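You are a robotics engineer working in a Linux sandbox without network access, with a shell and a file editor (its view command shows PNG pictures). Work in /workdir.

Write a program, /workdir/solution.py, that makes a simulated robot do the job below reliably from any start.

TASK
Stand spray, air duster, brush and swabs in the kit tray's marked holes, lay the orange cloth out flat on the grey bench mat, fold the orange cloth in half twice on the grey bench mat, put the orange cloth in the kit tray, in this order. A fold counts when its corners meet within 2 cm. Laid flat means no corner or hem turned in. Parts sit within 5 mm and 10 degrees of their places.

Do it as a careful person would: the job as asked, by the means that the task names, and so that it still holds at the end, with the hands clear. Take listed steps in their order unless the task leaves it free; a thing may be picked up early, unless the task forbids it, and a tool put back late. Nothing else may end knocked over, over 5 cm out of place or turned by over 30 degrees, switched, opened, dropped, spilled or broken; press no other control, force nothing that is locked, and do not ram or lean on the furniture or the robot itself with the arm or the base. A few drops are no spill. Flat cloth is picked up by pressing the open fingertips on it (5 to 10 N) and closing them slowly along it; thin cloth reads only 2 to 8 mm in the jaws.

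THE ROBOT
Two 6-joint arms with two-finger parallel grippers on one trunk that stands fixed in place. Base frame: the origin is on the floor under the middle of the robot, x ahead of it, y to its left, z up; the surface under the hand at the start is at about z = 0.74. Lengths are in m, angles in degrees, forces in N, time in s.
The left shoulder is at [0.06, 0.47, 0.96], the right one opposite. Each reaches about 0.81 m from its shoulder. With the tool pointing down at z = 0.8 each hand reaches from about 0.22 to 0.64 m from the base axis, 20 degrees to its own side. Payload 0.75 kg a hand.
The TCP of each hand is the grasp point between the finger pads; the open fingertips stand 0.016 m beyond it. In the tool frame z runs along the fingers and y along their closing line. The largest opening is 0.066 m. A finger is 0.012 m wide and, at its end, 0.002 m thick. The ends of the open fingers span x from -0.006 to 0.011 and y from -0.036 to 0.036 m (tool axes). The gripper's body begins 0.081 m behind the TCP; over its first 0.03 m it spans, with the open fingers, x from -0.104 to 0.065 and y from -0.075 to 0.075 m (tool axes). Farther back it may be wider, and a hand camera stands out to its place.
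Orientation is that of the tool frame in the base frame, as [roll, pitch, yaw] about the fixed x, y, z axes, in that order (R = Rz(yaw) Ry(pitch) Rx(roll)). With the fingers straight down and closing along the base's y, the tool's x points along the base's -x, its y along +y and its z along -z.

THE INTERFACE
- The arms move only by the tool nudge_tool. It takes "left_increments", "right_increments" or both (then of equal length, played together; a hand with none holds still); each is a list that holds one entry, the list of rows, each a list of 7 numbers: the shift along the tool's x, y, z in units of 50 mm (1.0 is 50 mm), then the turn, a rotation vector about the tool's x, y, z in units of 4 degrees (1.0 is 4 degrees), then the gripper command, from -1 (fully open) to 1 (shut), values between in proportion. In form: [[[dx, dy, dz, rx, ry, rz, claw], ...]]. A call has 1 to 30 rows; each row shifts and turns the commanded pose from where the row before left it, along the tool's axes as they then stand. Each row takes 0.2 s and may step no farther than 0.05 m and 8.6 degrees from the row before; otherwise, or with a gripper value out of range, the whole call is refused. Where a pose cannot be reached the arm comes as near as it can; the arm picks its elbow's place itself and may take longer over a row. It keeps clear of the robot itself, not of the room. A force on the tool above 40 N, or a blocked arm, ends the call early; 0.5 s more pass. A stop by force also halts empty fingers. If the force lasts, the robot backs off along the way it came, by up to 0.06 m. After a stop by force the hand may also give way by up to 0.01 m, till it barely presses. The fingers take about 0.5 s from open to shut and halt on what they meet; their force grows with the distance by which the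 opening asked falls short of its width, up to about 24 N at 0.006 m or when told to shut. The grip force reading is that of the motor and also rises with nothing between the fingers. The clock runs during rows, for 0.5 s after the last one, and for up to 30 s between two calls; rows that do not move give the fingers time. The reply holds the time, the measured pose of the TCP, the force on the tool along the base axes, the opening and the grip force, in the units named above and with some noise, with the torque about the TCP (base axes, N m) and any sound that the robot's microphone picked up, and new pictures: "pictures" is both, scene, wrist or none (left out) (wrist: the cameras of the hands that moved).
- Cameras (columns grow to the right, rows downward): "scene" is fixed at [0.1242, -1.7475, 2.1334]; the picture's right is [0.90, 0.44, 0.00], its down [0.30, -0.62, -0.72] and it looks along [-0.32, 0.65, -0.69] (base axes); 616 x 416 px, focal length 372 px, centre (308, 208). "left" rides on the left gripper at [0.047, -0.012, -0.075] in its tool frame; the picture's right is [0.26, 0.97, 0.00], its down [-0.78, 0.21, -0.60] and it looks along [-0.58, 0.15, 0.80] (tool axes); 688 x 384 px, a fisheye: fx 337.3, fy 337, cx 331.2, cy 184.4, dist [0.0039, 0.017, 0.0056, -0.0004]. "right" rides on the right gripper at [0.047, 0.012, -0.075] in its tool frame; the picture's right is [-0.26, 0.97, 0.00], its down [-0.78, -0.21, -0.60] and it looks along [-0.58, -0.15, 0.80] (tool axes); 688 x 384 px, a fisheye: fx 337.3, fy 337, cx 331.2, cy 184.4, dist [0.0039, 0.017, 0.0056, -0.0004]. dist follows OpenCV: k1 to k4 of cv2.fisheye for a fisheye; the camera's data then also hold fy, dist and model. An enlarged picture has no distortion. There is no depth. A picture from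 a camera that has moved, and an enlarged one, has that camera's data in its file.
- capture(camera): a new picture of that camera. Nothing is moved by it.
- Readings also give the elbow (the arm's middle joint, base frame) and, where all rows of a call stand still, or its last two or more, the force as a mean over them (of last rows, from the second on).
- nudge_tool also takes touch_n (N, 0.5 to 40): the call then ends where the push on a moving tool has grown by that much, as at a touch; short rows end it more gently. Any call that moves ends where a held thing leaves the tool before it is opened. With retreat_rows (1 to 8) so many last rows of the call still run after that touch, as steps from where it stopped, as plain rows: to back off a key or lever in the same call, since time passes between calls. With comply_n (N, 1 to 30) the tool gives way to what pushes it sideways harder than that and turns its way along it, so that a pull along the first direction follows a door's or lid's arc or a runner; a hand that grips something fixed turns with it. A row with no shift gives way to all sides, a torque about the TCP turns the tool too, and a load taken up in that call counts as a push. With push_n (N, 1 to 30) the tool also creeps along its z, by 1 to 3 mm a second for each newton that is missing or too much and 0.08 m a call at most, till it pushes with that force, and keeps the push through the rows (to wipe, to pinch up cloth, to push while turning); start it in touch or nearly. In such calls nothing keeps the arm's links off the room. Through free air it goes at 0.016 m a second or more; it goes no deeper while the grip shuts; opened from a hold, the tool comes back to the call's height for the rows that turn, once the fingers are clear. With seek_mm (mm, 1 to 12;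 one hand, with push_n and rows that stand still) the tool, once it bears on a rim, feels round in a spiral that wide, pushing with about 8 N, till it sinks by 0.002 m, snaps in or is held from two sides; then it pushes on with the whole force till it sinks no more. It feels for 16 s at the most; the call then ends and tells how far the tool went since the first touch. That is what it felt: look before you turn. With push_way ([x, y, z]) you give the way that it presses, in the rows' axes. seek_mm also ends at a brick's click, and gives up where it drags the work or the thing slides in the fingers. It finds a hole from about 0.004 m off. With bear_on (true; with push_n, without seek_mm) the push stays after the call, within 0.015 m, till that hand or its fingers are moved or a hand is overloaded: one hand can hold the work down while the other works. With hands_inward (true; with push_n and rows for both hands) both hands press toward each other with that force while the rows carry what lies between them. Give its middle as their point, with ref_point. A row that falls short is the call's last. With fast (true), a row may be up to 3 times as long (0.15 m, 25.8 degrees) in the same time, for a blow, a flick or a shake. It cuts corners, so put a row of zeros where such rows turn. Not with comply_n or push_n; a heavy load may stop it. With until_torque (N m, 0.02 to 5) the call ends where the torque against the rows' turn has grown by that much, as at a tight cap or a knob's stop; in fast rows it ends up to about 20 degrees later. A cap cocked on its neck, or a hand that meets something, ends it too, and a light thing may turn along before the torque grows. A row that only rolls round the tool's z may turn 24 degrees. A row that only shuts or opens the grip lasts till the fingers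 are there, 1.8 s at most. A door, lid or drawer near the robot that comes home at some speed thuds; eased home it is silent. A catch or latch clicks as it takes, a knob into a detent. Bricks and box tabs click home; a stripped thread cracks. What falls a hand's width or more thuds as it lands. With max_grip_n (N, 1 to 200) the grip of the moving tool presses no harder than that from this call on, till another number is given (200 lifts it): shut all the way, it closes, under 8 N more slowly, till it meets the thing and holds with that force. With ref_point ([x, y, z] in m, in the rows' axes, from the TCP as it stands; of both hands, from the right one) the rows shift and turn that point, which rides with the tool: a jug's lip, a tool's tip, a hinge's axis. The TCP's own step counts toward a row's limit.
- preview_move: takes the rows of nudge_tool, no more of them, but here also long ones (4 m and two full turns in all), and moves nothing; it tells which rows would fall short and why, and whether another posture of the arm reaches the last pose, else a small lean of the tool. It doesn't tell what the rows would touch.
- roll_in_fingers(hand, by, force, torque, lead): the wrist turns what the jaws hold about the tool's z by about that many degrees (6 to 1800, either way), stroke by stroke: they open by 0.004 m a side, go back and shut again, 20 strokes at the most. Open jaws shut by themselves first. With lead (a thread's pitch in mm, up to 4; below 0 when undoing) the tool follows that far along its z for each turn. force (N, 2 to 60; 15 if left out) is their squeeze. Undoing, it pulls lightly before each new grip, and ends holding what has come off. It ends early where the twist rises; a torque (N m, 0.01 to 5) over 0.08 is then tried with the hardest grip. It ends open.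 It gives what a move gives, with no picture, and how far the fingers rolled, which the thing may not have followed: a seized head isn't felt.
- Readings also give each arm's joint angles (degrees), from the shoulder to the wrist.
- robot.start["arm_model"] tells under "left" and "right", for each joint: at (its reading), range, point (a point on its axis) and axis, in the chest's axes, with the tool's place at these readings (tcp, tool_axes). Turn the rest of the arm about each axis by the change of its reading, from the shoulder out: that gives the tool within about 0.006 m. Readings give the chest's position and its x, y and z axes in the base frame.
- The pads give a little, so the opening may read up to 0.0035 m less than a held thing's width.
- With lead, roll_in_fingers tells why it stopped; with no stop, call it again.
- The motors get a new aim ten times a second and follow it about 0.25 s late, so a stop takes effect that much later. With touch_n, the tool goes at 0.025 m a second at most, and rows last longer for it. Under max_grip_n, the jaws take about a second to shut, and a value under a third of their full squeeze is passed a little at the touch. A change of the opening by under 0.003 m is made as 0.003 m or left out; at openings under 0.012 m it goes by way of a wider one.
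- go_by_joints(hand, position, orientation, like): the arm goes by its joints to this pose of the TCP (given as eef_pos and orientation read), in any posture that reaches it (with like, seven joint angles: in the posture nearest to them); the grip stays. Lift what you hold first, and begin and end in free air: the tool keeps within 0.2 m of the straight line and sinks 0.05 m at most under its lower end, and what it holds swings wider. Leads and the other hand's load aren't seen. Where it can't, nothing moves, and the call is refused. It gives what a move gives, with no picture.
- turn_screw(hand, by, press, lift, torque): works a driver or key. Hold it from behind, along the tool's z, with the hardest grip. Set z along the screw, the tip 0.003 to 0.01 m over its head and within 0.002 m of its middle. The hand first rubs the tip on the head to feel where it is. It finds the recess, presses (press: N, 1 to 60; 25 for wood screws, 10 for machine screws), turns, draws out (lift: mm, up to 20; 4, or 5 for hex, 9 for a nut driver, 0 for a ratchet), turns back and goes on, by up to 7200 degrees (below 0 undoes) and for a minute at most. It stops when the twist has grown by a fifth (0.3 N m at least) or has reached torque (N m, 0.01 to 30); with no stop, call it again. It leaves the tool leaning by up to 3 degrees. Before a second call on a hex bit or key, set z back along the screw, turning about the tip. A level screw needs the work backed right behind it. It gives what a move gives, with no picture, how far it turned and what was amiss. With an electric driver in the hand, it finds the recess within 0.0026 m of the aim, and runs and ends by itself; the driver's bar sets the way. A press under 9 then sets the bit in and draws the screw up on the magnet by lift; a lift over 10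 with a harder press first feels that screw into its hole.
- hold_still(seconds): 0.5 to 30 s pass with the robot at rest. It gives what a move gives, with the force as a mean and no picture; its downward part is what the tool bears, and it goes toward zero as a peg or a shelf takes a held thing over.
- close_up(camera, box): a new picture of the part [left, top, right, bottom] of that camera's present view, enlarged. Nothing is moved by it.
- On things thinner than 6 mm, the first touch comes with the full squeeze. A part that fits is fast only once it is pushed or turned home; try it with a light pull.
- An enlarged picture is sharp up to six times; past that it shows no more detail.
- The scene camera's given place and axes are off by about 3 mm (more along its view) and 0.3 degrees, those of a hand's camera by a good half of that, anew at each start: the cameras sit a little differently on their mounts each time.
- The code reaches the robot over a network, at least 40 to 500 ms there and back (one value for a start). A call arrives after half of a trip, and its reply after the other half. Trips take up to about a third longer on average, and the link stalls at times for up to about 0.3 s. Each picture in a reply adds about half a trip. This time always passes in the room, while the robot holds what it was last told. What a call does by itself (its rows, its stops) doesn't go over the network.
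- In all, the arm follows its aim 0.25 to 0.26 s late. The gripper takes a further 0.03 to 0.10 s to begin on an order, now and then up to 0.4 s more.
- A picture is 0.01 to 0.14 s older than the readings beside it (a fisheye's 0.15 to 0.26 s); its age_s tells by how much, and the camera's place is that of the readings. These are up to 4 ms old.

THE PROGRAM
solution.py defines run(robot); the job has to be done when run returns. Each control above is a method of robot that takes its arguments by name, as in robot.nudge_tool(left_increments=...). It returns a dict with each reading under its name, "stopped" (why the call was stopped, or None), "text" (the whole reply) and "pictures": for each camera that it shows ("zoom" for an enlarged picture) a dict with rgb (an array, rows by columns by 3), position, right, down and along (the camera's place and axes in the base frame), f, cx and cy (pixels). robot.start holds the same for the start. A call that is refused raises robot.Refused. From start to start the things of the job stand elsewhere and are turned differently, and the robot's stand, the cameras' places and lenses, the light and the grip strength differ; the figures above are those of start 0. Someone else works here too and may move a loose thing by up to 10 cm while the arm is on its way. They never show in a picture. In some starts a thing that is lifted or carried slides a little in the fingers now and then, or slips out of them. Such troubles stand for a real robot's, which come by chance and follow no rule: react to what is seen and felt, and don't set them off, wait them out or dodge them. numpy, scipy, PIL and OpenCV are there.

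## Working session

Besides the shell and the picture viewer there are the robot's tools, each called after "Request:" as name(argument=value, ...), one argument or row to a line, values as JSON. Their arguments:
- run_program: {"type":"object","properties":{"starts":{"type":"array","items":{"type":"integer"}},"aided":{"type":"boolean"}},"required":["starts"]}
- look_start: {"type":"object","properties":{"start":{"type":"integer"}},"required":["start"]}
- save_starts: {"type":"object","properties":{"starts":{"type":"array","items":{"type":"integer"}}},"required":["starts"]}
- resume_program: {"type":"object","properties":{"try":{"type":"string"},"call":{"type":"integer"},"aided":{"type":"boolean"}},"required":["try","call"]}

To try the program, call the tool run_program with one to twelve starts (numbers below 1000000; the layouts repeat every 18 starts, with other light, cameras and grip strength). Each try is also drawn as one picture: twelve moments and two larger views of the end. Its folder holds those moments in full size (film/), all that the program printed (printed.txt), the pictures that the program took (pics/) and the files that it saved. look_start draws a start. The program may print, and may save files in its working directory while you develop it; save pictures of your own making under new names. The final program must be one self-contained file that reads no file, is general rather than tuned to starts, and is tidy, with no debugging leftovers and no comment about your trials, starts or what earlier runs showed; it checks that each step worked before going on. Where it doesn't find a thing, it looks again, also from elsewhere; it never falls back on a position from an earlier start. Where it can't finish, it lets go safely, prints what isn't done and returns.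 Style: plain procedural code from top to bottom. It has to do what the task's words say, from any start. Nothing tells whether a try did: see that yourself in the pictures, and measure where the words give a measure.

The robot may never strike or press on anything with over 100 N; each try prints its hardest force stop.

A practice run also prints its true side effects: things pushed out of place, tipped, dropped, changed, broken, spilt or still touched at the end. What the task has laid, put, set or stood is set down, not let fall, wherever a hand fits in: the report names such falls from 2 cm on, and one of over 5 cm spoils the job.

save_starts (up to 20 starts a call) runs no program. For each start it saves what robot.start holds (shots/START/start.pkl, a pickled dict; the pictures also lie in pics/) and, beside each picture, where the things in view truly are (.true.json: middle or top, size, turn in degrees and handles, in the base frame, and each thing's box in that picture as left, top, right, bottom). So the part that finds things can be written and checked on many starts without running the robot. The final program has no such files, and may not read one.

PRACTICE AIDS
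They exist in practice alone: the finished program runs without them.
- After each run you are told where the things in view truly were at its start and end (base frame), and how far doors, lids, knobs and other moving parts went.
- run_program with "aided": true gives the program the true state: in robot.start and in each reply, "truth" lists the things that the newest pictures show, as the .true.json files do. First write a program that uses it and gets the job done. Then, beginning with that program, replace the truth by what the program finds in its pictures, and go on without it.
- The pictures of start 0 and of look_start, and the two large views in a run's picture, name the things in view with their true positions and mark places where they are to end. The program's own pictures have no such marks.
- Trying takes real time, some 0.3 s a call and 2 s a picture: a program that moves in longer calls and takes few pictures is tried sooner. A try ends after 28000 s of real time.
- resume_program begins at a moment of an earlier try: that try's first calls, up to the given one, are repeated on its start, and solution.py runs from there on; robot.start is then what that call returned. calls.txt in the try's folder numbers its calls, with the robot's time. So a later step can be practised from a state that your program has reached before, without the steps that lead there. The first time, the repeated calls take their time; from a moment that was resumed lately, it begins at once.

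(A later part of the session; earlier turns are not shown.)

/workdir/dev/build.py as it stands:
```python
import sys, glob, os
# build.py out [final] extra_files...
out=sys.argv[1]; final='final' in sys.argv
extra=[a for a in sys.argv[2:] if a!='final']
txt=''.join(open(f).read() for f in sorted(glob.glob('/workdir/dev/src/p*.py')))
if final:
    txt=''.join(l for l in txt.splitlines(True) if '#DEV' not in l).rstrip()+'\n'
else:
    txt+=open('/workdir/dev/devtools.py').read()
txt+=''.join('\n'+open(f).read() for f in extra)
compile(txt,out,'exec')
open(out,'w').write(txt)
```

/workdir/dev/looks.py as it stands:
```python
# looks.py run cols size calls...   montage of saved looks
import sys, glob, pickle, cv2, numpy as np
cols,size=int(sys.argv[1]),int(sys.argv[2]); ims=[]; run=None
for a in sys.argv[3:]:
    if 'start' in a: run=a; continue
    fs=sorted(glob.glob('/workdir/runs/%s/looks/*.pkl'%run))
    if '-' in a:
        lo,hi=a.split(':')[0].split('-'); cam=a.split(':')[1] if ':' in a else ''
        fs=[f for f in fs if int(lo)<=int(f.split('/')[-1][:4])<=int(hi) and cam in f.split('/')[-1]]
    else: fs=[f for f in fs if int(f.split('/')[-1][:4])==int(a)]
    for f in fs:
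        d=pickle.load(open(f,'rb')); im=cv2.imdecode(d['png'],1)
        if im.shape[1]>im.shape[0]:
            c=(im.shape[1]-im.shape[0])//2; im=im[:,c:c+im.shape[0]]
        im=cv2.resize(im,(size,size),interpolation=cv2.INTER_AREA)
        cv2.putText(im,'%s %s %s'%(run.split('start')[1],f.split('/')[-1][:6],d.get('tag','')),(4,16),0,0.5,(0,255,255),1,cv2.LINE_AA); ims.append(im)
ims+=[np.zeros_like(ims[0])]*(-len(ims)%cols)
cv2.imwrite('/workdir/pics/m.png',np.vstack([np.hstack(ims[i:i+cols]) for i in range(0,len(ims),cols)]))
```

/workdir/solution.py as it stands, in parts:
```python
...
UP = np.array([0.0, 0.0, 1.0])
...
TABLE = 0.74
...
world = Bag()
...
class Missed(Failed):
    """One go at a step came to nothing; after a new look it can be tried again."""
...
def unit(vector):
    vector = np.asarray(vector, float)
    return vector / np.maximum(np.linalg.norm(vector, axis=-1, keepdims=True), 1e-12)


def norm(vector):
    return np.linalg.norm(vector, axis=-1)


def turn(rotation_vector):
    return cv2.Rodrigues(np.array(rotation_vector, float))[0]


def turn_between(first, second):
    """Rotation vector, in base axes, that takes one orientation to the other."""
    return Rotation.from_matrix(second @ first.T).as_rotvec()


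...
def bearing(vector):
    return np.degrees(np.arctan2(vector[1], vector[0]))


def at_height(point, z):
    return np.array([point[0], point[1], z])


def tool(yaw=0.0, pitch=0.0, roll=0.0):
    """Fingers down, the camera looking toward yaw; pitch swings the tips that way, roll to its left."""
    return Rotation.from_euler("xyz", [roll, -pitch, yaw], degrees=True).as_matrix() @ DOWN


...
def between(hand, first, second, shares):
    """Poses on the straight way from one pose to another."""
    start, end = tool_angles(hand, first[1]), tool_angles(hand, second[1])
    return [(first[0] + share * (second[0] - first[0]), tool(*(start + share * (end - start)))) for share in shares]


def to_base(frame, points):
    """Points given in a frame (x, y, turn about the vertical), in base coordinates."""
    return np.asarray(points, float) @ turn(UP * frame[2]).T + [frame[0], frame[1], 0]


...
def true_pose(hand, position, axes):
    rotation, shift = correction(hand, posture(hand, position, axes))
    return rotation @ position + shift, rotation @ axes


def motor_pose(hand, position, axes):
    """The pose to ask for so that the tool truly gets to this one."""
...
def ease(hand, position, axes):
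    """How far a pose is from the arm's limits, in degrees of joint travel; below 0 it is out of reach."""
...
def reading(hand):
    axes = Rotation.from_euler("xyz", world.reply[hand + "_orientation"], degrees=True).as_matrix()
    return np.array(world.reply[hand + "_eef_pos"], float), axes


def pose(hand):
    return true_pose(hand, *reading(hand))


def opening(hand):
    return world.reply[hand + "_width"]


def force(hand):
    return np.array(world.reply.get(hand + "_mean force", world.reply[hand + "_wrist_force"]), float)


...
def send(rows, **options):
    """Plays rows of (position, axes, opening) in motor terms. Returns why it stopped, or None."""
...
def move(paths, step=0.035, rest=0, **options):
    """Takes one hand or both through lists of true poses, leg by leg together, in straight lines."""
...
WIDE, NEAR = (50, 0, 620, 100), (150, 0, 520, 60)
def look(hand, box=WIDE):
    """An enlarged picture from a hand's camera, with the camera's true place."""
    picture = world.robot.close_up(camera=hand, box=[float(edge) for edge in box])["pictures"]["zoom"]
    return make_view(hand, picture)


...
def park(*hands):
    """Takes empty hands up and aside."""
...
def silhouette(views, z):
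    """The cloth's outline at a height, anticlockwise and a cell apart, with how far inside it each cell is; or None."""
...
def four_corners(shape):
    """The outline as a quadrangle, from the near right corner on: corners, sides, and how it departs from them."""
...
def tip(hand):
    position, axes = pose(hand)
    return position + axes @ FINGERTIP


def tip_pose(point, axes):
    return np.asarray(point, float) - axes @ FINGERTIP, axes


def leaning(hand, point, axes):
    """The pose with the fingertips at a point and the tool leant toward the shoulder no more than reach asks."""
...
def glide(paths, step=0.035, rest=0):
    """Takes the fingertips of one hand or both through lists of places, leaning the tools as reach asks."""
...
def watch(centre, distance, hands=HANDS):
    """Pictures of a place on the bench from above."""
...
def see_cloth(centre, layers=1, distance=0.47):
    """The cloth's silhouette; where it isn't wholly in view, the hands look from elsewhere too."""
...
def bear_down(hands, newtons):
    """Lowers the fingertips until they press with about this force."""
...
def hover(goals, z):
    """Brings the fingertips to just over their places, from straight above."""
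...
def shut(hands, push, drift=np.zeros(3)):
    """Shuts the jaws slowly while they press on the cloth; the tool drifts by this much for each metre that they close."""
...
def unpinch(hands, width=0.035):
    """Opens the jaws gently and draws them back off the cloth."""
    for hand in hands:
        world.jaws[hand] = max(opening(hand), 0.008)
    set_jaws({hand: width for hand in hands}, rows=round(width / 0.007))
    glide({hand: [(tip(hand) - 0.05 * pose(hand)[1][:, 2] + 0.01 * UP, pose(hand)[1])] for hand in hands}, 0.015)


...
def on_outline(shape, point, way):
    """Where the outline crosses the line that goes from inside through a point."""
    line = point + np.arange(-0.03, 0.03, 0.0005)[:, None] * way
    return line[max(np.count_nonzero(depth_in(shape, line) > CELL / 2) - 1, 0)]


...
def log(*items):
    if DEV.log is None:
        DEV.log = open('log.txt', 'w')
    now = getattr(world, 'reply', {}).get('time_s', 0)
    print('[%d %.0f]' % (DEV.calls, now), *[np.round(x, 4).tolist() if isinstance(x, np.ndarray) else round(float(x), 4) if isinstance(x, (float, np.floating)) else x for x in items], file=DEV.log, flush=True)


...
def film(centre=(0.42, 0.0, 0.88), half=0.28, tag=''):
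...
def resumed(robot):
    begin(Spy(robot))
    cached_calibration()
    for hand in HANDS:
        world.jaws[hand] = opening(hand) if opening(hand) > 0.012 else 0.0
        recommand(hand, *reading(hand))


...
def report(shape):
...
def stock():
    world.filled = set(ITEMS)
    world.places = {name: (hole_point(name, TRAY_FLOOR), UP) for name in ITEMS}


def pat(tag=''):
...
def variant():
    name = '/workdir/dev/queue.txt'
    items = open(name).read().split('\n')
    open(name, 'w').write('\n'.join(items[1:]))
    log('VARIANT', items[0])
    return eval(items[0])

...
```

View /workdir/pics/m.png

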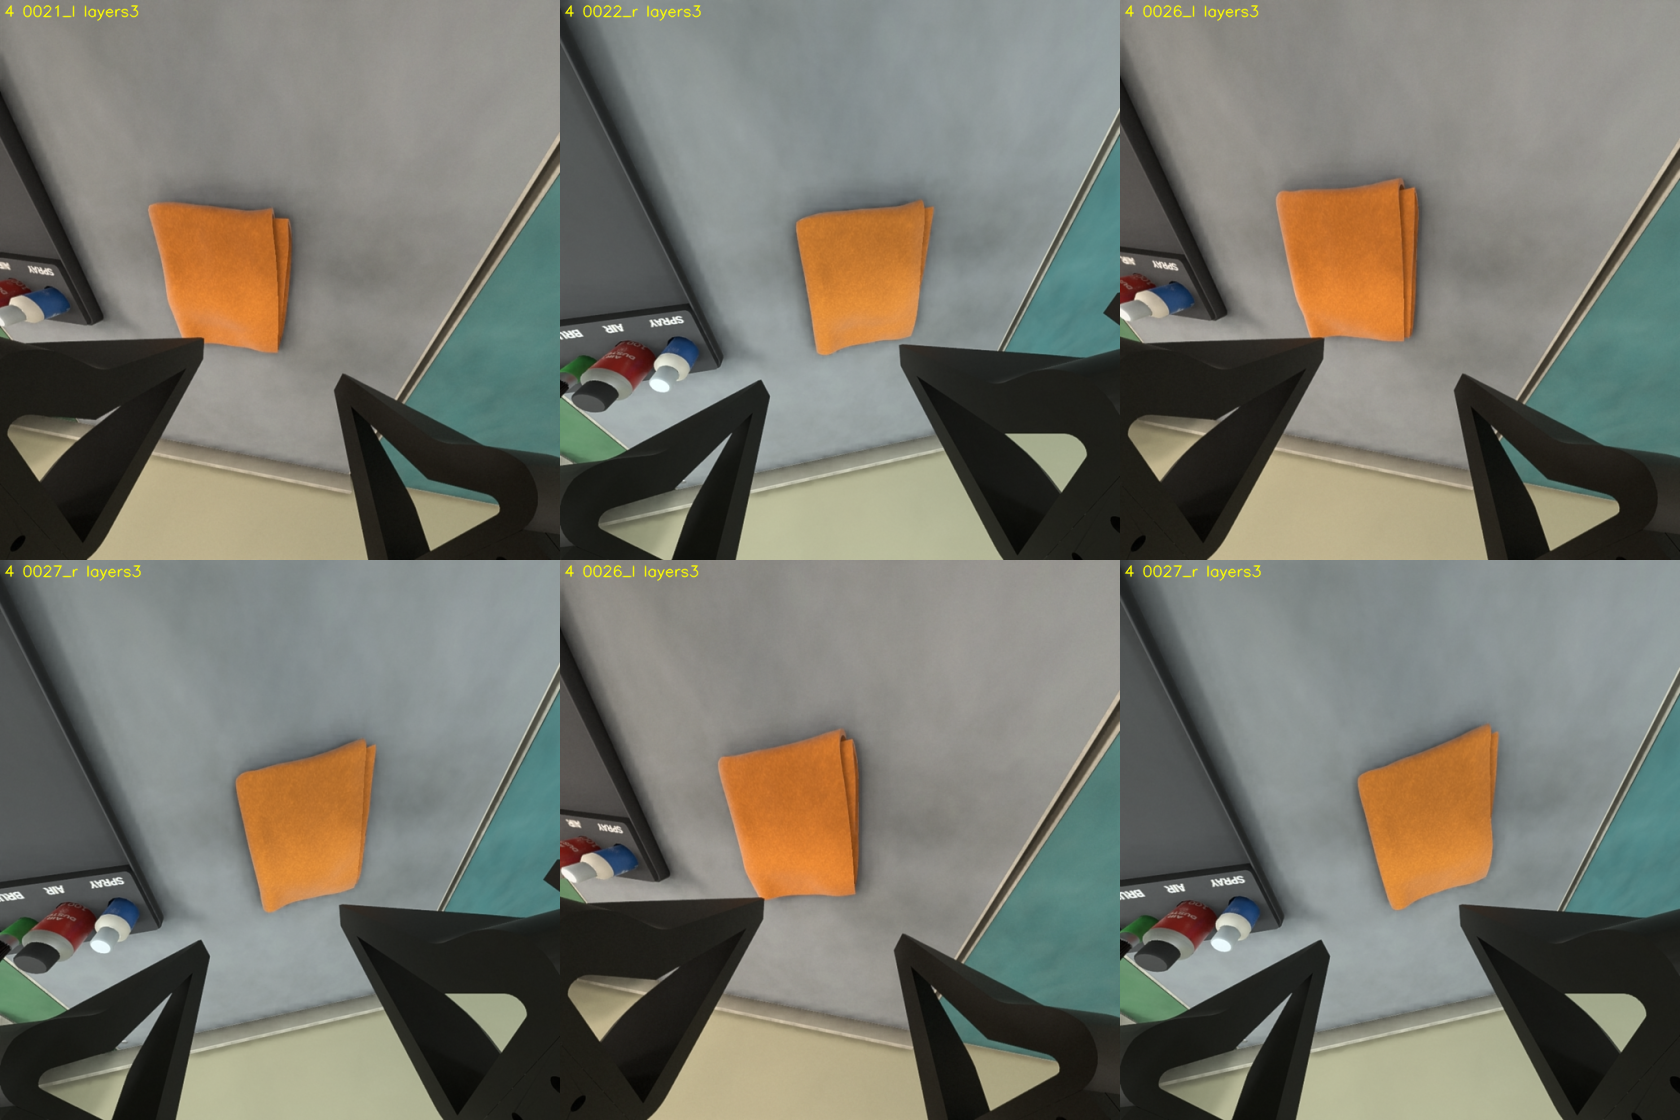

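```bash
cd /workdir
cat > dev/an40.py <<'EOF'
import sys; sys.path.insert(0,'/workdir/dev')
from an34 import *
for x in (0.30,0.315,0.335,0.365,0.415):
  for y in (-0.10,-0.2,-0.335,-0.43):
    print(x,y,[(yaw,[round(float(ease('right',*tip_pose((x,y,0.752),turn((0,-np.radians(p),0))@tool(yaw,0,8*(1 if yaw==0 else -1)))))) for p in (-10,0,10,20)]) for yaw in (0,180)])
EOF
python3 dev/an40.py
cat > dev/steer.py <<'EOF'
def steer(paths, step=0.025, each=None):
    last = {hand: (tip(hand), pose(hand)[1]) for hand in paths}
    for goals in zip(*paths.values()):
        goals = dict(zip(paths, goals))
        count = 1 + int(max(max(norm(point - last[hand][0]) / step, norm(turn_between(last[hand][1], axes)) / 0.12) for hand, (point, axes) in goals.items()))
        for share in np.arange(1, count + 1) / count:
            rows = {}
            for hand, goal in goals.items():
                wanted, now = motor_pose(hand, *leaning(hand, *between(hand, last[hand], goal, [share])[0])), reading(hand)
                position, axes = world.command[hand]
                rows[hand] = [(position + part * (wanted[0] - now[0]), turn(part * turn_between(now[1], wanted[1])) @ axes, world.jaws[hand]) for part in (0.5, 1)]
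            stopped = send(rows)
            if stopped and "left the tool" not in stopped:
                raise Missed(stopped)
            pat('steer')
        if each: each()
        last = goals


EOF
cat > dev/e32.py <<'EOF'
def run(robot):
    resumed(robot)
    stock()
    v = variant()
    shape = see_cloth((0.44, 0.04), 3, 0.34)
    pat('before')
    hand = 'right'
    corners = four_corners(shape).corners
    ahead = np.cross(unit(corners[1] - corners[0]), UP)
    edge = on_outline(shape, corners[:2].mean(0), ahead)
    park('left')
    world.jaws[hand] = 0.054
    hover({hand: (edge - v.get('inset', 0.018) * ahead, tool(bearing(ahead) % 360 - 270, 0, 9))}, TABLE + 0.02)
    shut([hand], 7, -0.45 * ahead)
    log('swept', opening(hand), (tip(hand) - edge) * 1000, force(hand))
    pat('swept')
    look(hand, WIDE)
    way = [to_base(world.tray, point) for point in v['way']]
    way.insert(0, at_height(tip(hand) + 0.03 * unit(way[0] - tip(hand)), tip(hand)[2] + 0.03))
    path, tail = [], tip(hand) - 0.1 * ahead
    for first, second in zip([tip(hand)] + way, way):
        for point in np.linspace(first, second, 20):
            ahead = unit(at_height(point - tail, 0))
            tail = point - 0.1 * ahead
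        path.append((second, tool(bearing(ahead) % 360 - 270, 0, 5)))
    steer({hand: path}, 0.03, lambda: film(tip(hand), 0.13))
    unpinch([hand], 0.04)
    pat('released')
    views = watch(to_base(world.tray, (-0.04, 0.06, 0)), 0.4, [hand])
    report(silhouette(views, TABLE + 0.016))
    pat('end')
EOF
cat > dev/queue.txt <<'EOF'
dict(way=[(-0.02, 0.22, 0.80), (-0.035, 0.15, 0.83), (-0.035, 0.06, 0.83), (-0.035, 0.0, 0.785), (-0.035, -0.025, 0.757), (-0.035, -0.05, 0.755)])
EOF
python3 dev/build.py solution.py dev/steer.py dev/e32.py
```

```text
0.3 -0.1 [(0, [33, 23, 14, 10]), (180, [29, 22, 14, 10])]
0.3 -0.2 [(0, [26, 14, 4, -1]), (180, [16, 14, 3, -1])]
0.3 -0.335 [(0, [22, 9, -5, -9]), (180, [-5, -4, -6, -7])]
0.3 -0.43 [(0, [22, 10, -3, -4]), (180, [-2, 5, -4, -3])]
0.315 -0.1 [(0, [32, 24, 15, 10]), (180, [28, 23, 14, 10])]
0.315 -0.2 [(0, [28, 16, 5, -1]), (180, [15, 15, 4, -1])]
0.315 -0.335 [(0, [24, 10, -4, -10]), (180, [-5, -4, -5, -9])]
0.315 -0.43 [(0, [24, 11, -2, -6]), (180, [-2, 4, -3, -5])]
0.335 -0.1 [(0, [30, 26, 16, 10]), (180, [27, 25, 16, 10])]
0.335 -0.2 [(0, [30, 18, 6, -1]), (180, [14, 17, 5, -1])]
0.335 -0.335 [(0, [26, 13, -2, -12]), (180, [-5, -5, -3, -11])]
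0.335 -0.43 [(0, [26, 13, 0, -7]), (180, [-3, 3, -1, -6])]
0.365 -0.1 [(0, [27, 29, 18, 11]), (180, [25, 28, 18, 10])]
0.365 -0.2 [(0, [33, 21, 9, 0]), (180, [13, 19, 8, -1])]
0.365 -0.335 [(0, [29, 16, 2, -14]), (180, [-5, -5, -3, -14])]
0.365 -0.43 [(0, [30, 16, 3, -8]), (180, [-4, 1, 2, -8])]
0.415 -0.1 [(0, [21, 25, 23, 13]), (180, [22, 26, 22, 13])]
0.415 -0.2 [(0, [30, 27, 13, 2]), (180, [12, 16, 13, 1])]
0.415 -0.335 [(0, [36, 22, 7, -8]), (180, [-5, -5, -4, -10])]
0.415 -0.43 [(0, [36, 22, 8, -6]), (180, [-5, -2, 7, -7])]
```

Request:
resume_program(
  try="064_start4",
  call=372,
  aided=true,
)

```text
start 4: the program ran to its end; ended at 563 s after 48 calls; force stops 0; side effects: none; picture: runs/065_start4/film.png
truly, at the start (base frame, m): screen spray bottle middle [0.259, 0.098, 0.795], turned 136.0 degrees; air duster can middle [0.602, 0.207, 0.802], turned -110.0 degrees; keyboard brush middle [0.29, 0.163, 0.788], turned -58.0 degrees; swab tube middle [0.378, 0.142, 0.783], turned -144.0 degrees; orange cloth middle [0.449, -0.031, 0.759], its own corners [[0.348, 0.009, 0.767], [0.433, -0.053, 0.743], [0.527, -0.183, 0.748], [0.535, 0.1, 0.745]], 38% lying open; grey bench mat top [0.484, -0.048, 0.74], turned -90.0 degrees; kit tray top [0.315, -0.29, 0.744], turned -90.0 degrees; kit tray middle [0.355, -0.29, 0.757], turned -90.0 degrees
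truly, at the end (base frame, m): screen spray bottle middle [0.473, -0.211, 0.799], turned 98.0 degrees; air duster can middle [0.471, -0.267, 0.806], turned -105.0 degrees; keyboard brush middle [0.471, -0.323, 0.792], turned -67.0 degrees; swab tube middle [0.471, -0.371, 0.787], turned -132.0 degrees; orange cloth middle [0.317, -0.276, 0.758], its own corners [[0.379, -0.206, 0.747], [0.399, -0.203, 0.747], [0.402, -0.216, 0.751], [0.396, -0.22, 0.761]], 26% lying open; kit tray top [0.315, -0.29, 0.744], turned -90.0 degrees; kit tray middle [0.355, -0.29, 0.757], turned -90.0 degrees; key cap middle [0.275, -0.527, 0.757], turned 0.0 degrees; key cap middle [0.315, -0.527, 0.757], turned -90.0 degrees; key cap middle [0.355, -0.527, 0.757], turned -90.0 degrees; key cap middle [0.395, -0.527, 0.757], turned -90.0 degrees; key cap middle [0.275, -0.565, 0.757], turned -90.0 degrees; key cap middle [0.315, -0.565, 0.757], turned -90.0 degrees; key cap middle [0.355, -0.565, 0.757], turned 0.0 degrees; key cap middle [0.435, -0.527, 0.757], turned -90.0 degrees; white drying board middle [0.355, -0.565, 0.749], turned -90.0 degrees
```

```bash
cd /workdir; tail -3 runs/064_start4/calls.txt | cut -c1-100; cut -c1-200 runs/065_start4/log.txt | grep -v " cloth "; python3 dev/looks.py 4 420 065_start4 8-99
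```

```text
370 515.0 s nudge_tool
371 515.2 s close_up
372 515.4 s close_up
[2 517] VARIANT dict(way=[(-0.02, 0.22, 0.80), (-0.035, 0.15, 0.83), (-0.035, 0.06, 0.83), (-0.035, 0.0, 0.785), (-0.035, -0.025, 0.757), (-0.035, -0.05, 0.755)])
[5 519] SEEN cover 0.26 mid [425, 44] sides [159, 150, 151, 154] diag [213, 221] bends [67, 61, 68, 42] dent 4 bulge 9 turn 11 
[5 519]   TRUE 0.27 top 0.771 sides [16, 1, 2, 18] diag [17, 2] [[473, 121, 743], [486, 130, 743], [487, 130, 749], [487, 132, 754]] SPREAD 18
[5 519] PAT before K [484, 128, 747] x [-10, 3, 4, 4] y [-7, 2, 2, 4] z [3, 3, 9, 14] SPREAD 17 0.27 0.771 tips [[411, 134, 968], [416, -56, 971]]
[14 532] swept 0.0098 [-2.2679, 28.3236, 7.6683] [-3.4, -6.7, 9.3]
[14 532] PAT swept K [482, 124, 750] x [-10, 3, 4, 2] y [-5, 4, 2, -1] z [3, 3, 9, 23] SPREAD 15 0.23 0.78 tips [[319, 300, 1018], [441, -7, 748]]
[16 534] PAT steer K [481, 122, 750] x [-9, 3, 4, 1] y [-4, 6, 3, -4] z [4, 3, 10, 25] SPREAD 15 0.24 0.782 tips [[318, 300, 1018], [435, -12, 749]]
[17 535] PAT steer K [482, 111, 751] x [-10, 3, 6, 1] y [-1, 6, 1, -7] z [6, 3, 11, 25] SPREAD 15 0.23 0.788 tips [[318, 300, 1018], [417, -16, 756]]
[18 536] PAT steer K [484, 100, 750] x [-10, 3, 6, 1] y [-3, 7, 1, -6] z [3, 3, 10, 22] SPREAD 15 0.23 0.807 tips [[318, 300, 1018], [414, -21, 776]]
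[20 537] PAT steer K [487, 75, 748] x [-12, 6, 6, 0] y [0, 5, 0, -5] z [3, 3, 9, 18] SPREAD 18 0.22 0.816 tips [[318, 300, 1018], [402, -33, 785]]
[21 538] PAT steer K [485, 53, 748] x [-12, 7, 6, -1] y [2, 4, -1, -4] z [3, 3, 9, 18] SPREAD 19 0.23 0.818 tips [[318, 300, 1018], [387, -42, 788]]
[22 539] PAT steer K [478, 28, 748] x [-11, 7, 6, -1] y [3, 3, -2, -4] z [3, 3, 9, 18] SPREAD 17 0.22 0.822 tips [[318, 301, 1018], [369, -54, 792]]
[23 540] PAT steer K [469, 5, 748] x [-11, 7, 5, -2] y [4, 2, -3, -4] z [3, 3, 8, 18] SPREAD 18 0.22 0.828 tips [[318, 301, 1018], [353, -63, 798]]
[24 541] PAT steer K [457, -17, 748] x [-11, 8, 5, -2] y [5, 1, -4, -3] z [3, 3, 8, 17] SPREAD 19 0.21 0.832 tips [[318, 301, 1018], [339, -74, 802]]
[26 542] PAT steer K [445, -35, 748] x [-12, 7, 5, -1] y [5, 1, -4, -2] z [3, 3, 9, 17] SPREAD 19 0.21 0.841 tips [[318, 301, 1018], [331, -95, 811]]
[27 543] PAT steer K [434, -55, 748] x [-13, 6, 6, 0] y [3, 1, -2, -1] z [3, 3, 9, 17] SPREAD 19 0.2 0.85 tips [[318, 301, 1018], [329, -121, 820]]
[28 544] PAT steer K [421, -80, 748] x [-13, 6, 6, 0] y [2, 2, -2, -1] z [3, 3, 9, 17] SPREAD 19 0.19 0.861 tips [[318, 300, 1018], [323, -143, 831]]
[30 546] PAT steer K [415, -94, 748] x [-13, 7, 6, 0] y [1, 1, -2, -1] z [3, 3, 9, 17] SPREAD 20 0.19 0.861 tips [[318, 300, 1018], [323, -166, 831]]
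[31 547] PAT steer K [410, -112, 748] x [-13, 6, 6, 0] y [0, 2, -1, -1] z [3, 3, 9, 17] SPREAD 19 0.19 0.861 tips [[318, 300, 1018], [322, -188, 831]]
[32 548] PAT steer K [405, -124, 748] x [-13, 6, 7, 1] y [-1, 2, -1, -1] z [3, 3, 9, 18] SPREAD 20 0.19 0.861 tips [[318, 300, 1018], [321, -211, 831]]
[33 549] PAT steer K [398, -135, 750] x [-13, 6, 6, 0] y [-1, 3, -1, -2] z [3, 3, 11, 22] SPREAD 19 0.2 0.86 tips [[318, 300, 1018], [322, -233, 831]]
[35 550] PAT steer K [393, -143, 756] x [-11, 2, 5, 3] y [1, 1, 0, -1] z [12, 3, 17, 34] SPREAD 16 0.21 0.847 tips [[318, 300, 1018], [323, -254, 817]]
[36 551] PAT steer K [400, -160, 762] x [-15, 4, 8, 3] y [-1, 1, 2, -2] z [9, 8, 30, 39] SPREAD 23 0.22 0.836 tips [[318, 300, 1018], [324, -272, 806]]
[37 552] PAT steer K [400, -181, 775] x [-17, 6, 8, 3] y [5, 5, -3, -8] z [32, 32, 35, 42] SPREAD 25 0.22 0.814 tips [[318, 300, 1018], [322, -294, 784]]
[39 554] PAT steer K [397, -186, 774] x [-17, 6, 8, 3] y [4, 6, -2, -7] z [30, 31, 33, 40] SPREAD 25 0.23 0.801 tips [[318, 300, 1018], [322, -306, 771]]
[40 555] PAT steer K [394, -192, 770] x [-14, 7, 7, 0] y [5, 6, -3, -9] z [27, 29, 30, 36] SPREAD 23 0.23 0.789 tips [[318, 300, 1018], [322, -316, 759]]
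[42 556] PAT steer K [394, -216, 752] x [-13, 6, 7, 0] y [7, 9, -5, -12] z [7, 7, 13, 23] SPREAD 23 0.23 0.799 tips [[318, 300, 1018], [321, -339, 754]]
[45 561] PAT released K [396, -214, 752] x [-15, 5, 8, 2] y [5, 8, -5, -9] z [7, 7, 11, 21] SPREAD 25 0.26 0.779 tips [[318, 300, 1018], [313, -347, 806]]
[47 563] SEEN cover 0.27 mid [322, -279] sides [158, 157, 146, 159] diag [212, 226] bends [65, 66, 37, 46] dent 1 bulge 11 turn 0 
[47 563]   TRUE 0.26 top 0.779 sides [20, 13, 7, 22] diag [25, 17] [[381, -209, 747], [401, -206, 747], [404, -219, 751], [398, -223, 761]] SPREAD 25
[47 563] PAT end K [396, -214, 752] x [-15, 5, 8, 2] y [5, 8, -5, -9] z [7, 7, 11, 21] SPREAD 25 0.26 0.779 tips [[318, 300, 1018], [272, -339, 1035]]
```

View /workdir/pics/m.png

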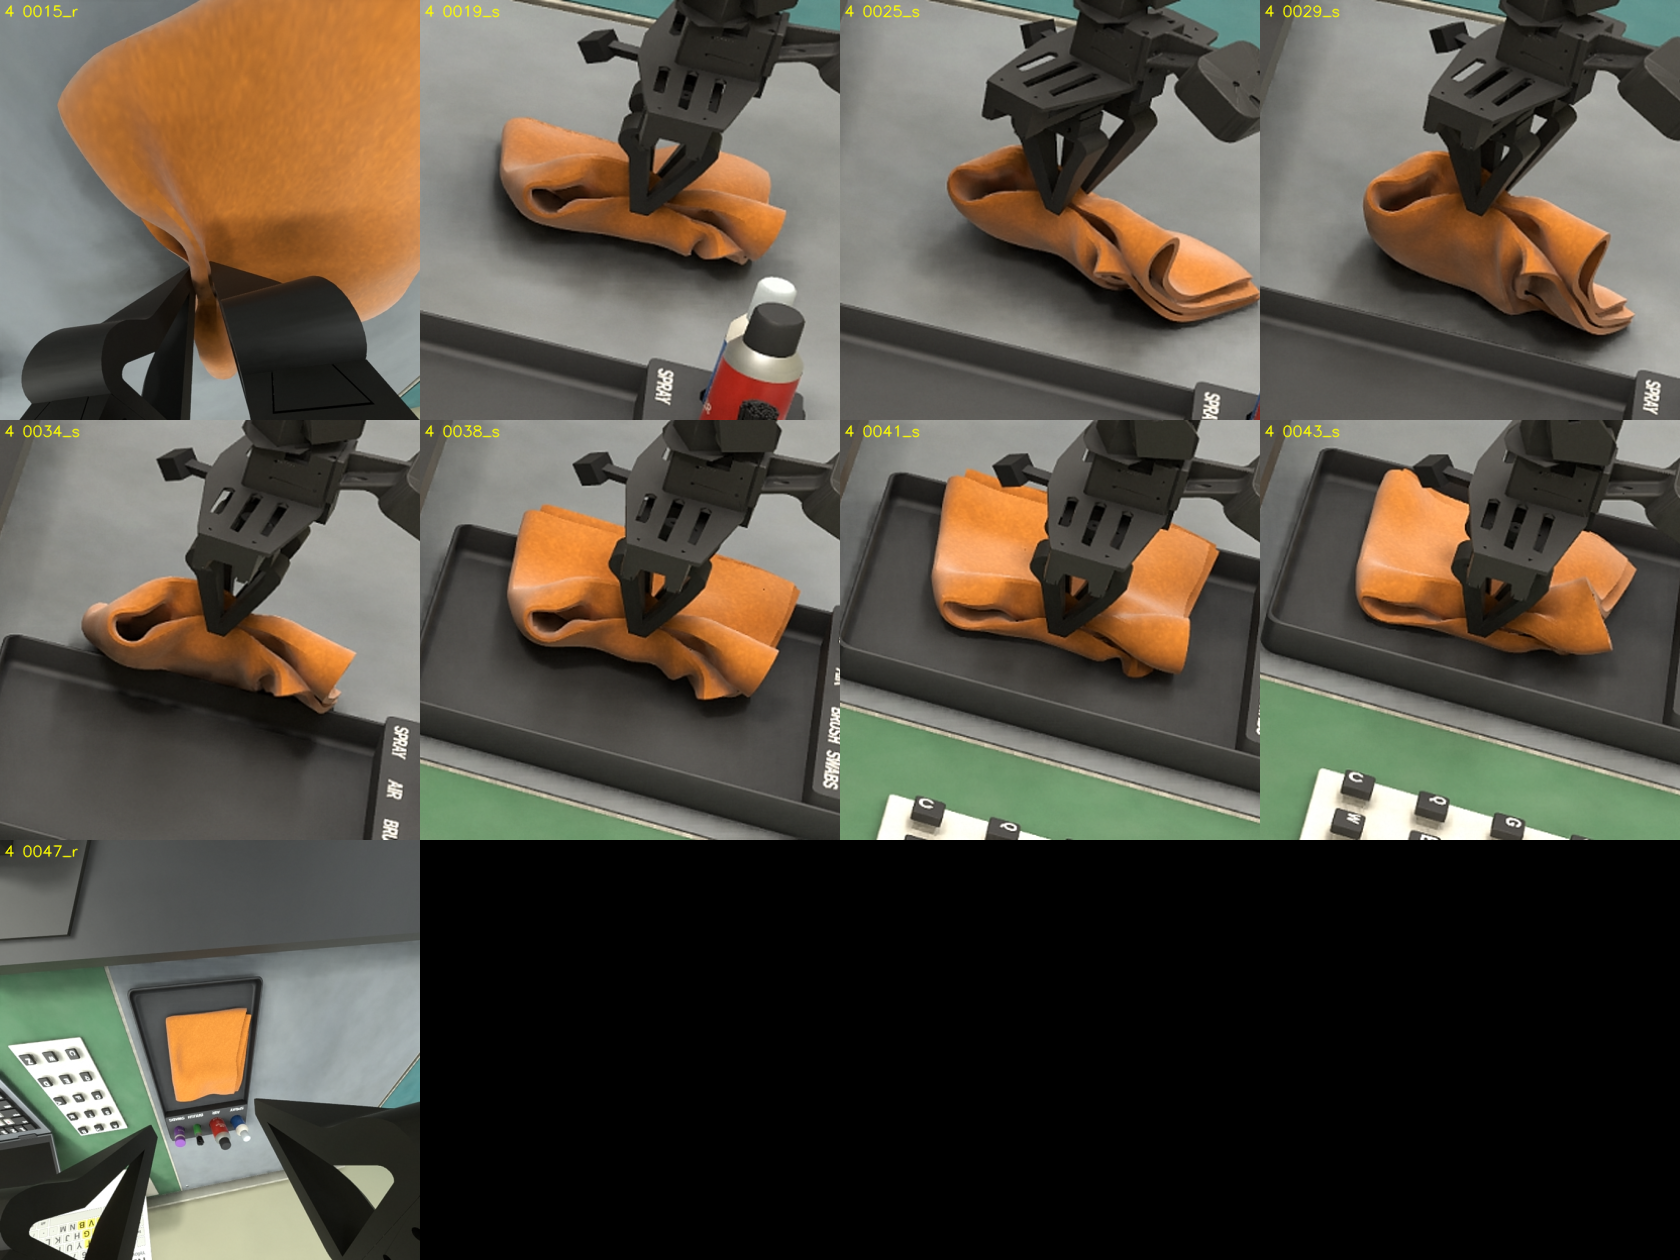

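```bash
cd /workdir
cat > dev/e33.py <<'EOF'
def run(robot):
    resumed(robot)
    stock()
    v = variant()
    shape = see_cloth((0.44, 0.04), 3, 0.34)
    pat('before')
    hand = 'left'
    corners = four_corners(shape).corners
    corner = corners[2]
    ahead = unit(corner - shape.middle)
    park('right')
    world.jaws[hand] = v.get('W', 0.056)
    yaw = bearing(ahead) - 90
    hover({hand: (corner - v.get('inset', 0.02) * ahead, tool(yaw, 0, -v.get('roll', 9)))}, TABLE + 0.02)
    look(hand, WIDE)
    shut([hand], v.get('push', 7), -v.get('drift', 0.45) * ahead)
    log('swept', opening(hand), (tip(hand) - corner) * 1000, force(hand))
    pat('swept')
    look(hand, WIDE)
    film(tip(hand), 0.08)
    start = tip(hand)
    path = [(start + [0.01, 0.01, 0.03], tool(yaw, 0, -5)), (start + [0.02, 0.05, 0.06], tool(yaw + 15, 0, -5)), (start + [-0.02, 0.12, 0.08], tool(yaw + 40, 0, -5)),
            (start + [-0.05, 0.17, 0.03], tool(yaw + 55, 0, -5)), (start + [-0.07, 0.21, 0.003], tool(yaw + 60, 0, -5))]
    steer({hand: path}, 0.035, lambda: film(tip(hand), 0.13))
    unpinch([hand], 0.04)
    pat('released')
    shape = see_cloth(start + [-0.04, 0.13, 0], 3, 0.34)
    pat('end')
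EOF
cat > dev/queue.txt <<'EOF'
dict()
EOF
python3 dev/build.py solution.py dev/steer.py dev/e33.py
```

```text
(no output)
```

Request:
resume_program(
  try="064_start4",
  call=372,
  aided=true,
)

```text
start 4: the program ran to its end; ended at 556 s after 41 calls; force stops 0; side effects: none; picture: runs/066_start4/film.png
truly, at the start (base frame, m): screen spray bottle middle [0.259, 0.098, 0.795], turned 136.0 degrees; air duster can middle [0.602, 0.207, 0.802], turned -110.0 degrees; keyboard brush middle [0.29, 0.163, 0.788], turned -58.0 degrees; swab tube middle [0.378, 0.142, 0.783], turned -144.0 degrees; orange cloth middle [0.449, -0.031, 0.759], its own corners [[0.348, 0.009, 0.767], [0.433, -0.053, 0.743], [0.527, -0.183, 0.748], [0.535, 0.1, 0.745]], 38% lying open; grey bench mat top [0.484, -0.048, 0.74], turned -90.0 degrees; kit tray top [0.315, -0.29, 0.744], turned -90.0 degrees; kit tray middle [0.355, -0.29, 0.757], turned -90.0 degrees
truly, at the end (base frame, m): screen spray bottle middle [0.473, -0.211, 0.799], turned 98.0 degrees; air duster can middle [0.471, -0.267, 0.806], turned -105.0 degrees; keyboard brush middle [0.471, -0.323, 0.792], turned -67.0 degrees; swab tube middle [0.471, -0.371, 0.787], turned -132.0 degrees; orange cloth middle [0.416, 0.221, 0.757], its own corners [[0.458, 0.162, 0.743], [0.387, 0.337, 0.736], [0.386, 0.343, 0.744], [0.382, 0.343, 0.751]], 28% lying open; grey bench mat top [0.484, -0.048, 0.74], turned -90.0 degrees; kit tray top [0.315, -0.29, 0.744], turned -90.0 degrees; kit tray middle [0.355, -0.29, 0.757], turned -90.0 degrees
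```

```bash
cd /workdir; cut -c1-200 runs/066_start4/log.txt | grep -v " cloth "; python3 dev/looks.py 4 420 066_start4 8-99
```

```text
[2 517] VARIANT dict()
[5 519] SEEN cover 0.26 mid [425, 44] sides [160, 149, 151, 154] diag [214, 221] bends [70, 65, 69, 41] dent 5 bulge 9 turn 11 
[5 519]   TRUE 0.27 top 0.771 sides [16, 1, 2, 18] diag [17, 2] [[473, 121, 743], [486, 130, 743], [487, 130, 749], [487, 132, 754]] SPREAD 18
[5 519] PAT before K [484, 128, 747] x [-10, 3, 4, 4] y [-7, 2, 2, 4] z [3, 3, 9, 14] SPREAD 17 0.27 0.771 tips [[411, 134, 967], [415, -57, 968]]
[15 532] swept 0.0077 [-23.5322, -28.626, 10.236] [0.2, 1.5, 8.1]
[15 532] PAT swept K [469, 109, 753] x [3, -3, -1, 0] y [11, -4, -5, -3] z [3, 6, 17, 25] SPREAD 16 0.25 0.779 tips [[465, 102, 750], [320, -299, 1019]]
[18 534] PAT steer K [467, 118, 758] x [4, -3, 0, 0] y [6, -2, -3, -2] z [3, 13, 24, 32] SPREAD 10 0.25 0.786 tips [[462, 113, 757], [320, -299, 1019]]
[20 535] PAT steer K [481, 127, 785] x [-12, 2, 4, 5] y [3, -1, -2, -1] z [3, 49, 60, 68] SPREAD 17 0.25 0.822 tips [[482, 124, 793], [320, -299, 1019]]
[21 536] PAT steer K [480, 138, 792] x [-11, 2, 4, 5] y [-8, 3, 3, 3] z [3, 57, 69, 77] SPREAD 19 0.25 0.831 tips [[482, 138, 802], [320, -299, 1019]]
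[22 537] PAT steer K [483, 149, 798] x [-14, 3, 5, 6] y [-18, 6, 6, 6] z [3, 66, 78, 86] SPREAD 31 0.24 0.84 tips [[485, 152, 811], [320, -299, 1019]]
[24 539] PAT steer K [475, 162, 802] x [-6, 0, 2, 3] y [-30, 10, 9, 10] z [3, 71, 83, 92] SPREAD 40 0.24 0.846 tips [[475, 169, 817], [320, -299, 1019]]
[25 540] PAT steer K [468, 176, 806] x [0, -2, 1, 2] y [-44, 15, 14, 14] z [3, 76, 88, 98] SPREAD 58 0.24 0.852 tips [[466, 187, 821], [320, -299, 1019]]
[26 541] PAT steer K [459, 190, 810] x [9, -5, -2, -1] y [-51, 17, 17, 18] z [3, 82, 94, 103] SPREAD 68 0.23 0.857 tips [[454, 204, 827], [320, -299, 1019]]
[27 542] PAT steer K [451, 208, 814] x [11, -6, -2, -2] y [-52, 17, 17, 18] z [3, 86, 99, 108] SPREAD 71 0.23 0.862 tips [[446, 222, 832], [320, -300, 1019]]
[29 543] PAT steer K [442, 221, 802] x [19, -9, -5, -4] y [-63, 21, 21, 22] z [3, 70, 82, 92] SPREAD 87 0.24 0.845 tips [[434, 239, 815], [320, -300, 1019]]
[30 544] PAT steer K [436, 232, 789] x [26, -11, -7, -7] y [-73, 23, 24, 25] z [3, 52, 65, 75] SPREAD 103 0.25 0.828 tips [[427, 254, 799], [320, -300, 1019]]
[31 545] PAT steer K [427, 247, 774] x [34, -14, -10, -10] y [-88, 28, 30, 31] z [3, 32, 45, 55] SPREAD 126 0.25 0.808 tips [[415, 274, 779], [320, -300, 1019]]
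[33 547] PAT steer K [420, 260, 766] x [41, -16, -12, -12] y [-101, 33, 34, 35] z [3, 22, 34, 44] SPREAD 145 0.26 0.803 tips [[406, 292, 768], [320, -300, 1019]]
[34 548] PAT steer K [412, 274, 756] x [49, -19, -14, -15] y [-115, 37, 39, 40] z [3, 8, 21, 31] SPREAD 168 0.27 0.804 tips [[395, 311, 755], [320, -300, 1019]]
[37 552] PAT released K [407, 293, 743] x [54, -16, -17, -21] y [-134, 41, 47, 47] z [3, -4, 4, 10] SPREAD 196 0.28 0.804 tips [[385, 320, 803], [320, -300, 1019]]
[40 555] SEEN cover 0.29 mid [420, 220] sides [176, 145, 148, 154] diag [192, 244] bends [80, 57, 62, 57] dent 22 bulge 35 turn -19 
[40 555]   TRUE 0.28 top 0.804 sides [189, 6, 4, 196] diag [195, 8] [[461, 159, 743], [391, 334, 736], [390, 340, 744], [386, 340, 751]] SPREAD 196
[40 555] PAT end K [407, 293, 744] x [54, -16, -17, -21] y [-134, 41, 47, 47] z [3, -4, 4, 11] SPREAD 196 0.28 0.804 tips [[381, 312, 972], [390, 78, 951]]
```

View /workdir/pics/m.png

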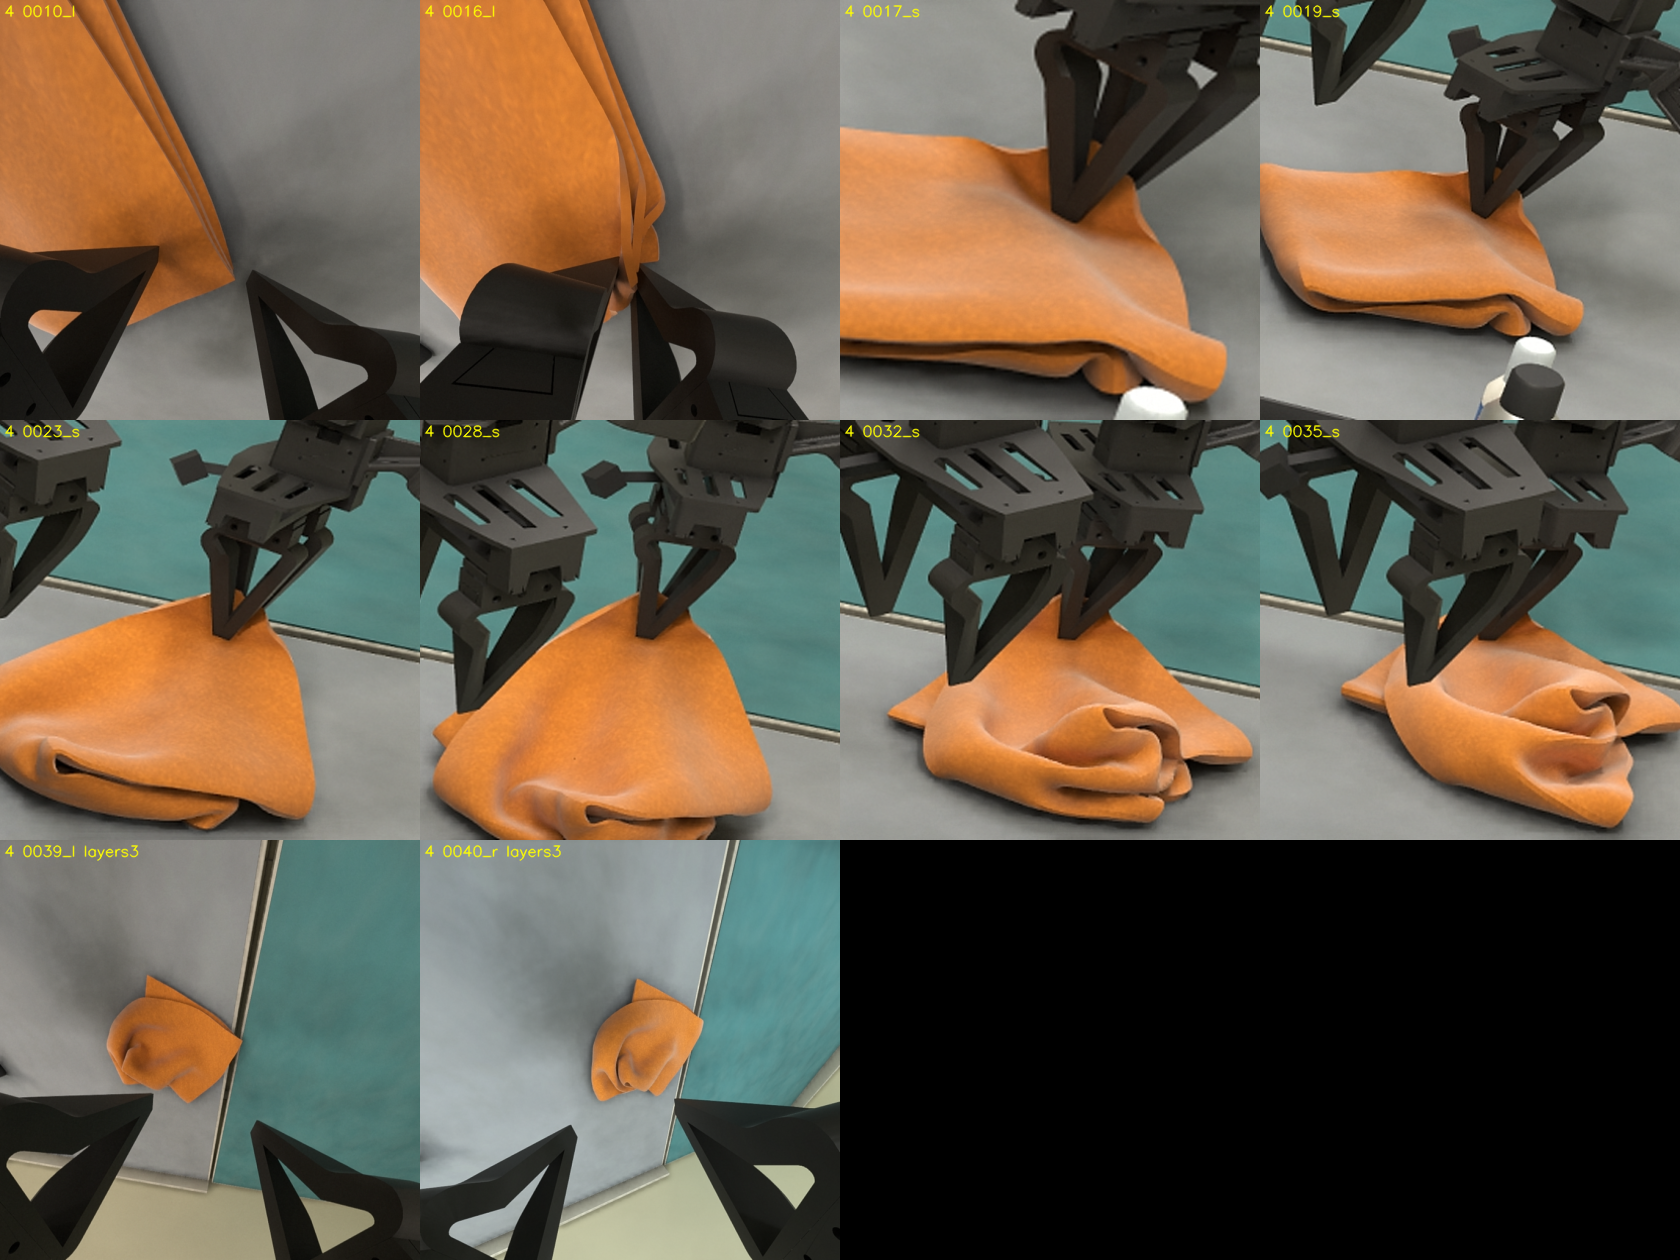

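```bash
cd /workdir
tail -2 runs/065_start4/calls.txt
cat > dev/e34.py <<'EOF'
def rub(hand, start, end, axes, width, newtons, step=0.006):
    world.jaws[hand] = width
    hover({hand: (start, axes)}, TABLE + 0.026)
    way = unit(end - start)
    for _ in range(14):
        bear_down([hand], newtons)
        rest = at_height(end - tip(hand), 0)
        pat('rub %.1f N rest %.1f' % (force(hand)[2], rest @ way * 1000))
        if rest @ way < 0.002:
            break
        position, ax = true_pose(hand, *world.command[hand])
        shift = way * min(rest @ way + 0.001, step) + 0.7 * (rest - way * (rest @ way))
        move({hand: [(position + shift + np.clip(force(hand)[2] - newtons - 2, 0, 5) * 0.0006 * UP, ax)]}, 0.01)
    glide({hand: [(tip(hand) + 0.05 * UP, axes)]}, 0.02, rest=2)
    pat('lifted')


def run(robot):
    resumed(robot)
    stock()
    v = variant()
    hand = 'right'
    pat('before')
    K = np.array([0.40, -0.21, TABLE])
    for (x, y), (dx, dy), newtons in v['rubs']:
        start = K + [x, y, 0]
        log('RUB', x, y, dx, dy, newtons)
        rub(hand, start, start + [dx, dy, 0], tool(0, 8), 0.035, newtons)
        film((0.33, -0.28, 0.76), 0.12)
EOF
cat > dev/queue.txt <<'EOF'
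dict(rubs=[((-0.06, -0.045), (-0.02, 0), 14), ((-0.08, -0.045), (0.015, 0), 3), ((-0.035, -0.04), (-0.02, 0), 8)])
EOF
python3 dev/build.py solution.py dev/steer.py dev/e34.py
```

```text
419 563.1 s nudge_tool
420 563.2 s close_up
```

Request:
resume_program(
  try="065_start4",
  call=420,
  aided=true,
)

```text
start 4: the program ran to its end; ended at 606 s after 47 calls; force stops 0; side effects: none; picture: runs/067_start4/film.png
truly, at the start (base frame, m): screen spray bottle middle [0.259, 0.098, 0.795], turned 136.0 degrees; air duster can middle [0.602, 0.207, 0.802], turned -110.0 degrees; keyboard brush middle [0.29, 0.163, 0.788], turned -58.0 degrees; swab tube middle [0.378, 0.142, 0.783], turned -144.0 degrees; orange cloth middle [0.449, -0.031, 0.759], its own corners [[0.348, 0.009, 0.767], [0.433, -0.053, 0.743], [0.527, -0.183, 0.748], [0.535, 0.1, 0.745]], 38% lying open; grey bench mat top [0.484, -0.048, 0.74], turned -90.0 degrees; kit tray top [0.315, -0.29, 0.744], turned -90.0 degrees; kit tray middle [0.355, -0.29, 0.757], turned -90.0 degrees
truly, at the end (base frame, m): screen spray bottle middle [0.472, -0.211, 0.799], turned 98.0 degrees; air duster can middle [0.471, -0.267, 0.806], turned -105.0 degrees; keyboard brush middle [0.47, -0.323, 0.792], turned -67.0 degrees; swab tube middle [0.47, -0.371, 0.787], turned -132.0 degrees; orange cloth middle [0.313, -0.273, 0.756], its own corners [[0.372, -0.204, 0.747], [0.394, -0.197, 0.747], [0.395, -0.207, 0.754], [0.381, -0.21, 0.764]], 28% lying open; grey bench mat top [0.484, -0.048, 0.74], turned -90.0 degrees; kit tray top [0.315, -0.29, 0.744], turned -90.0 degrees; kit tray middle [0.355, -0.29, 0.757], turned -90.0 degrees; key cap middle [0.355, -0.527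, 0.757], turned -90.0 degrees; key cap middle [0.315, -0.527, 0.757], turned -90.0 degrees; key cap middle [0.395, -0.527, 0.757], turned -90.0 degrees; key cap middle [0.275, -0.527, 0.757], turned 0.0 degrees; key cap middle [0.435, -0.527, 0.757], turned -90.0 degrees; key cap middle [0.355, -0.565, 0.757], turned 0.0 degrees; key cap middle [0.315, -0.565, 0.757], turned -90.0 degrees; white drying board middle [0.355, -0.565, 0.749], turned -90.0 degrees
```

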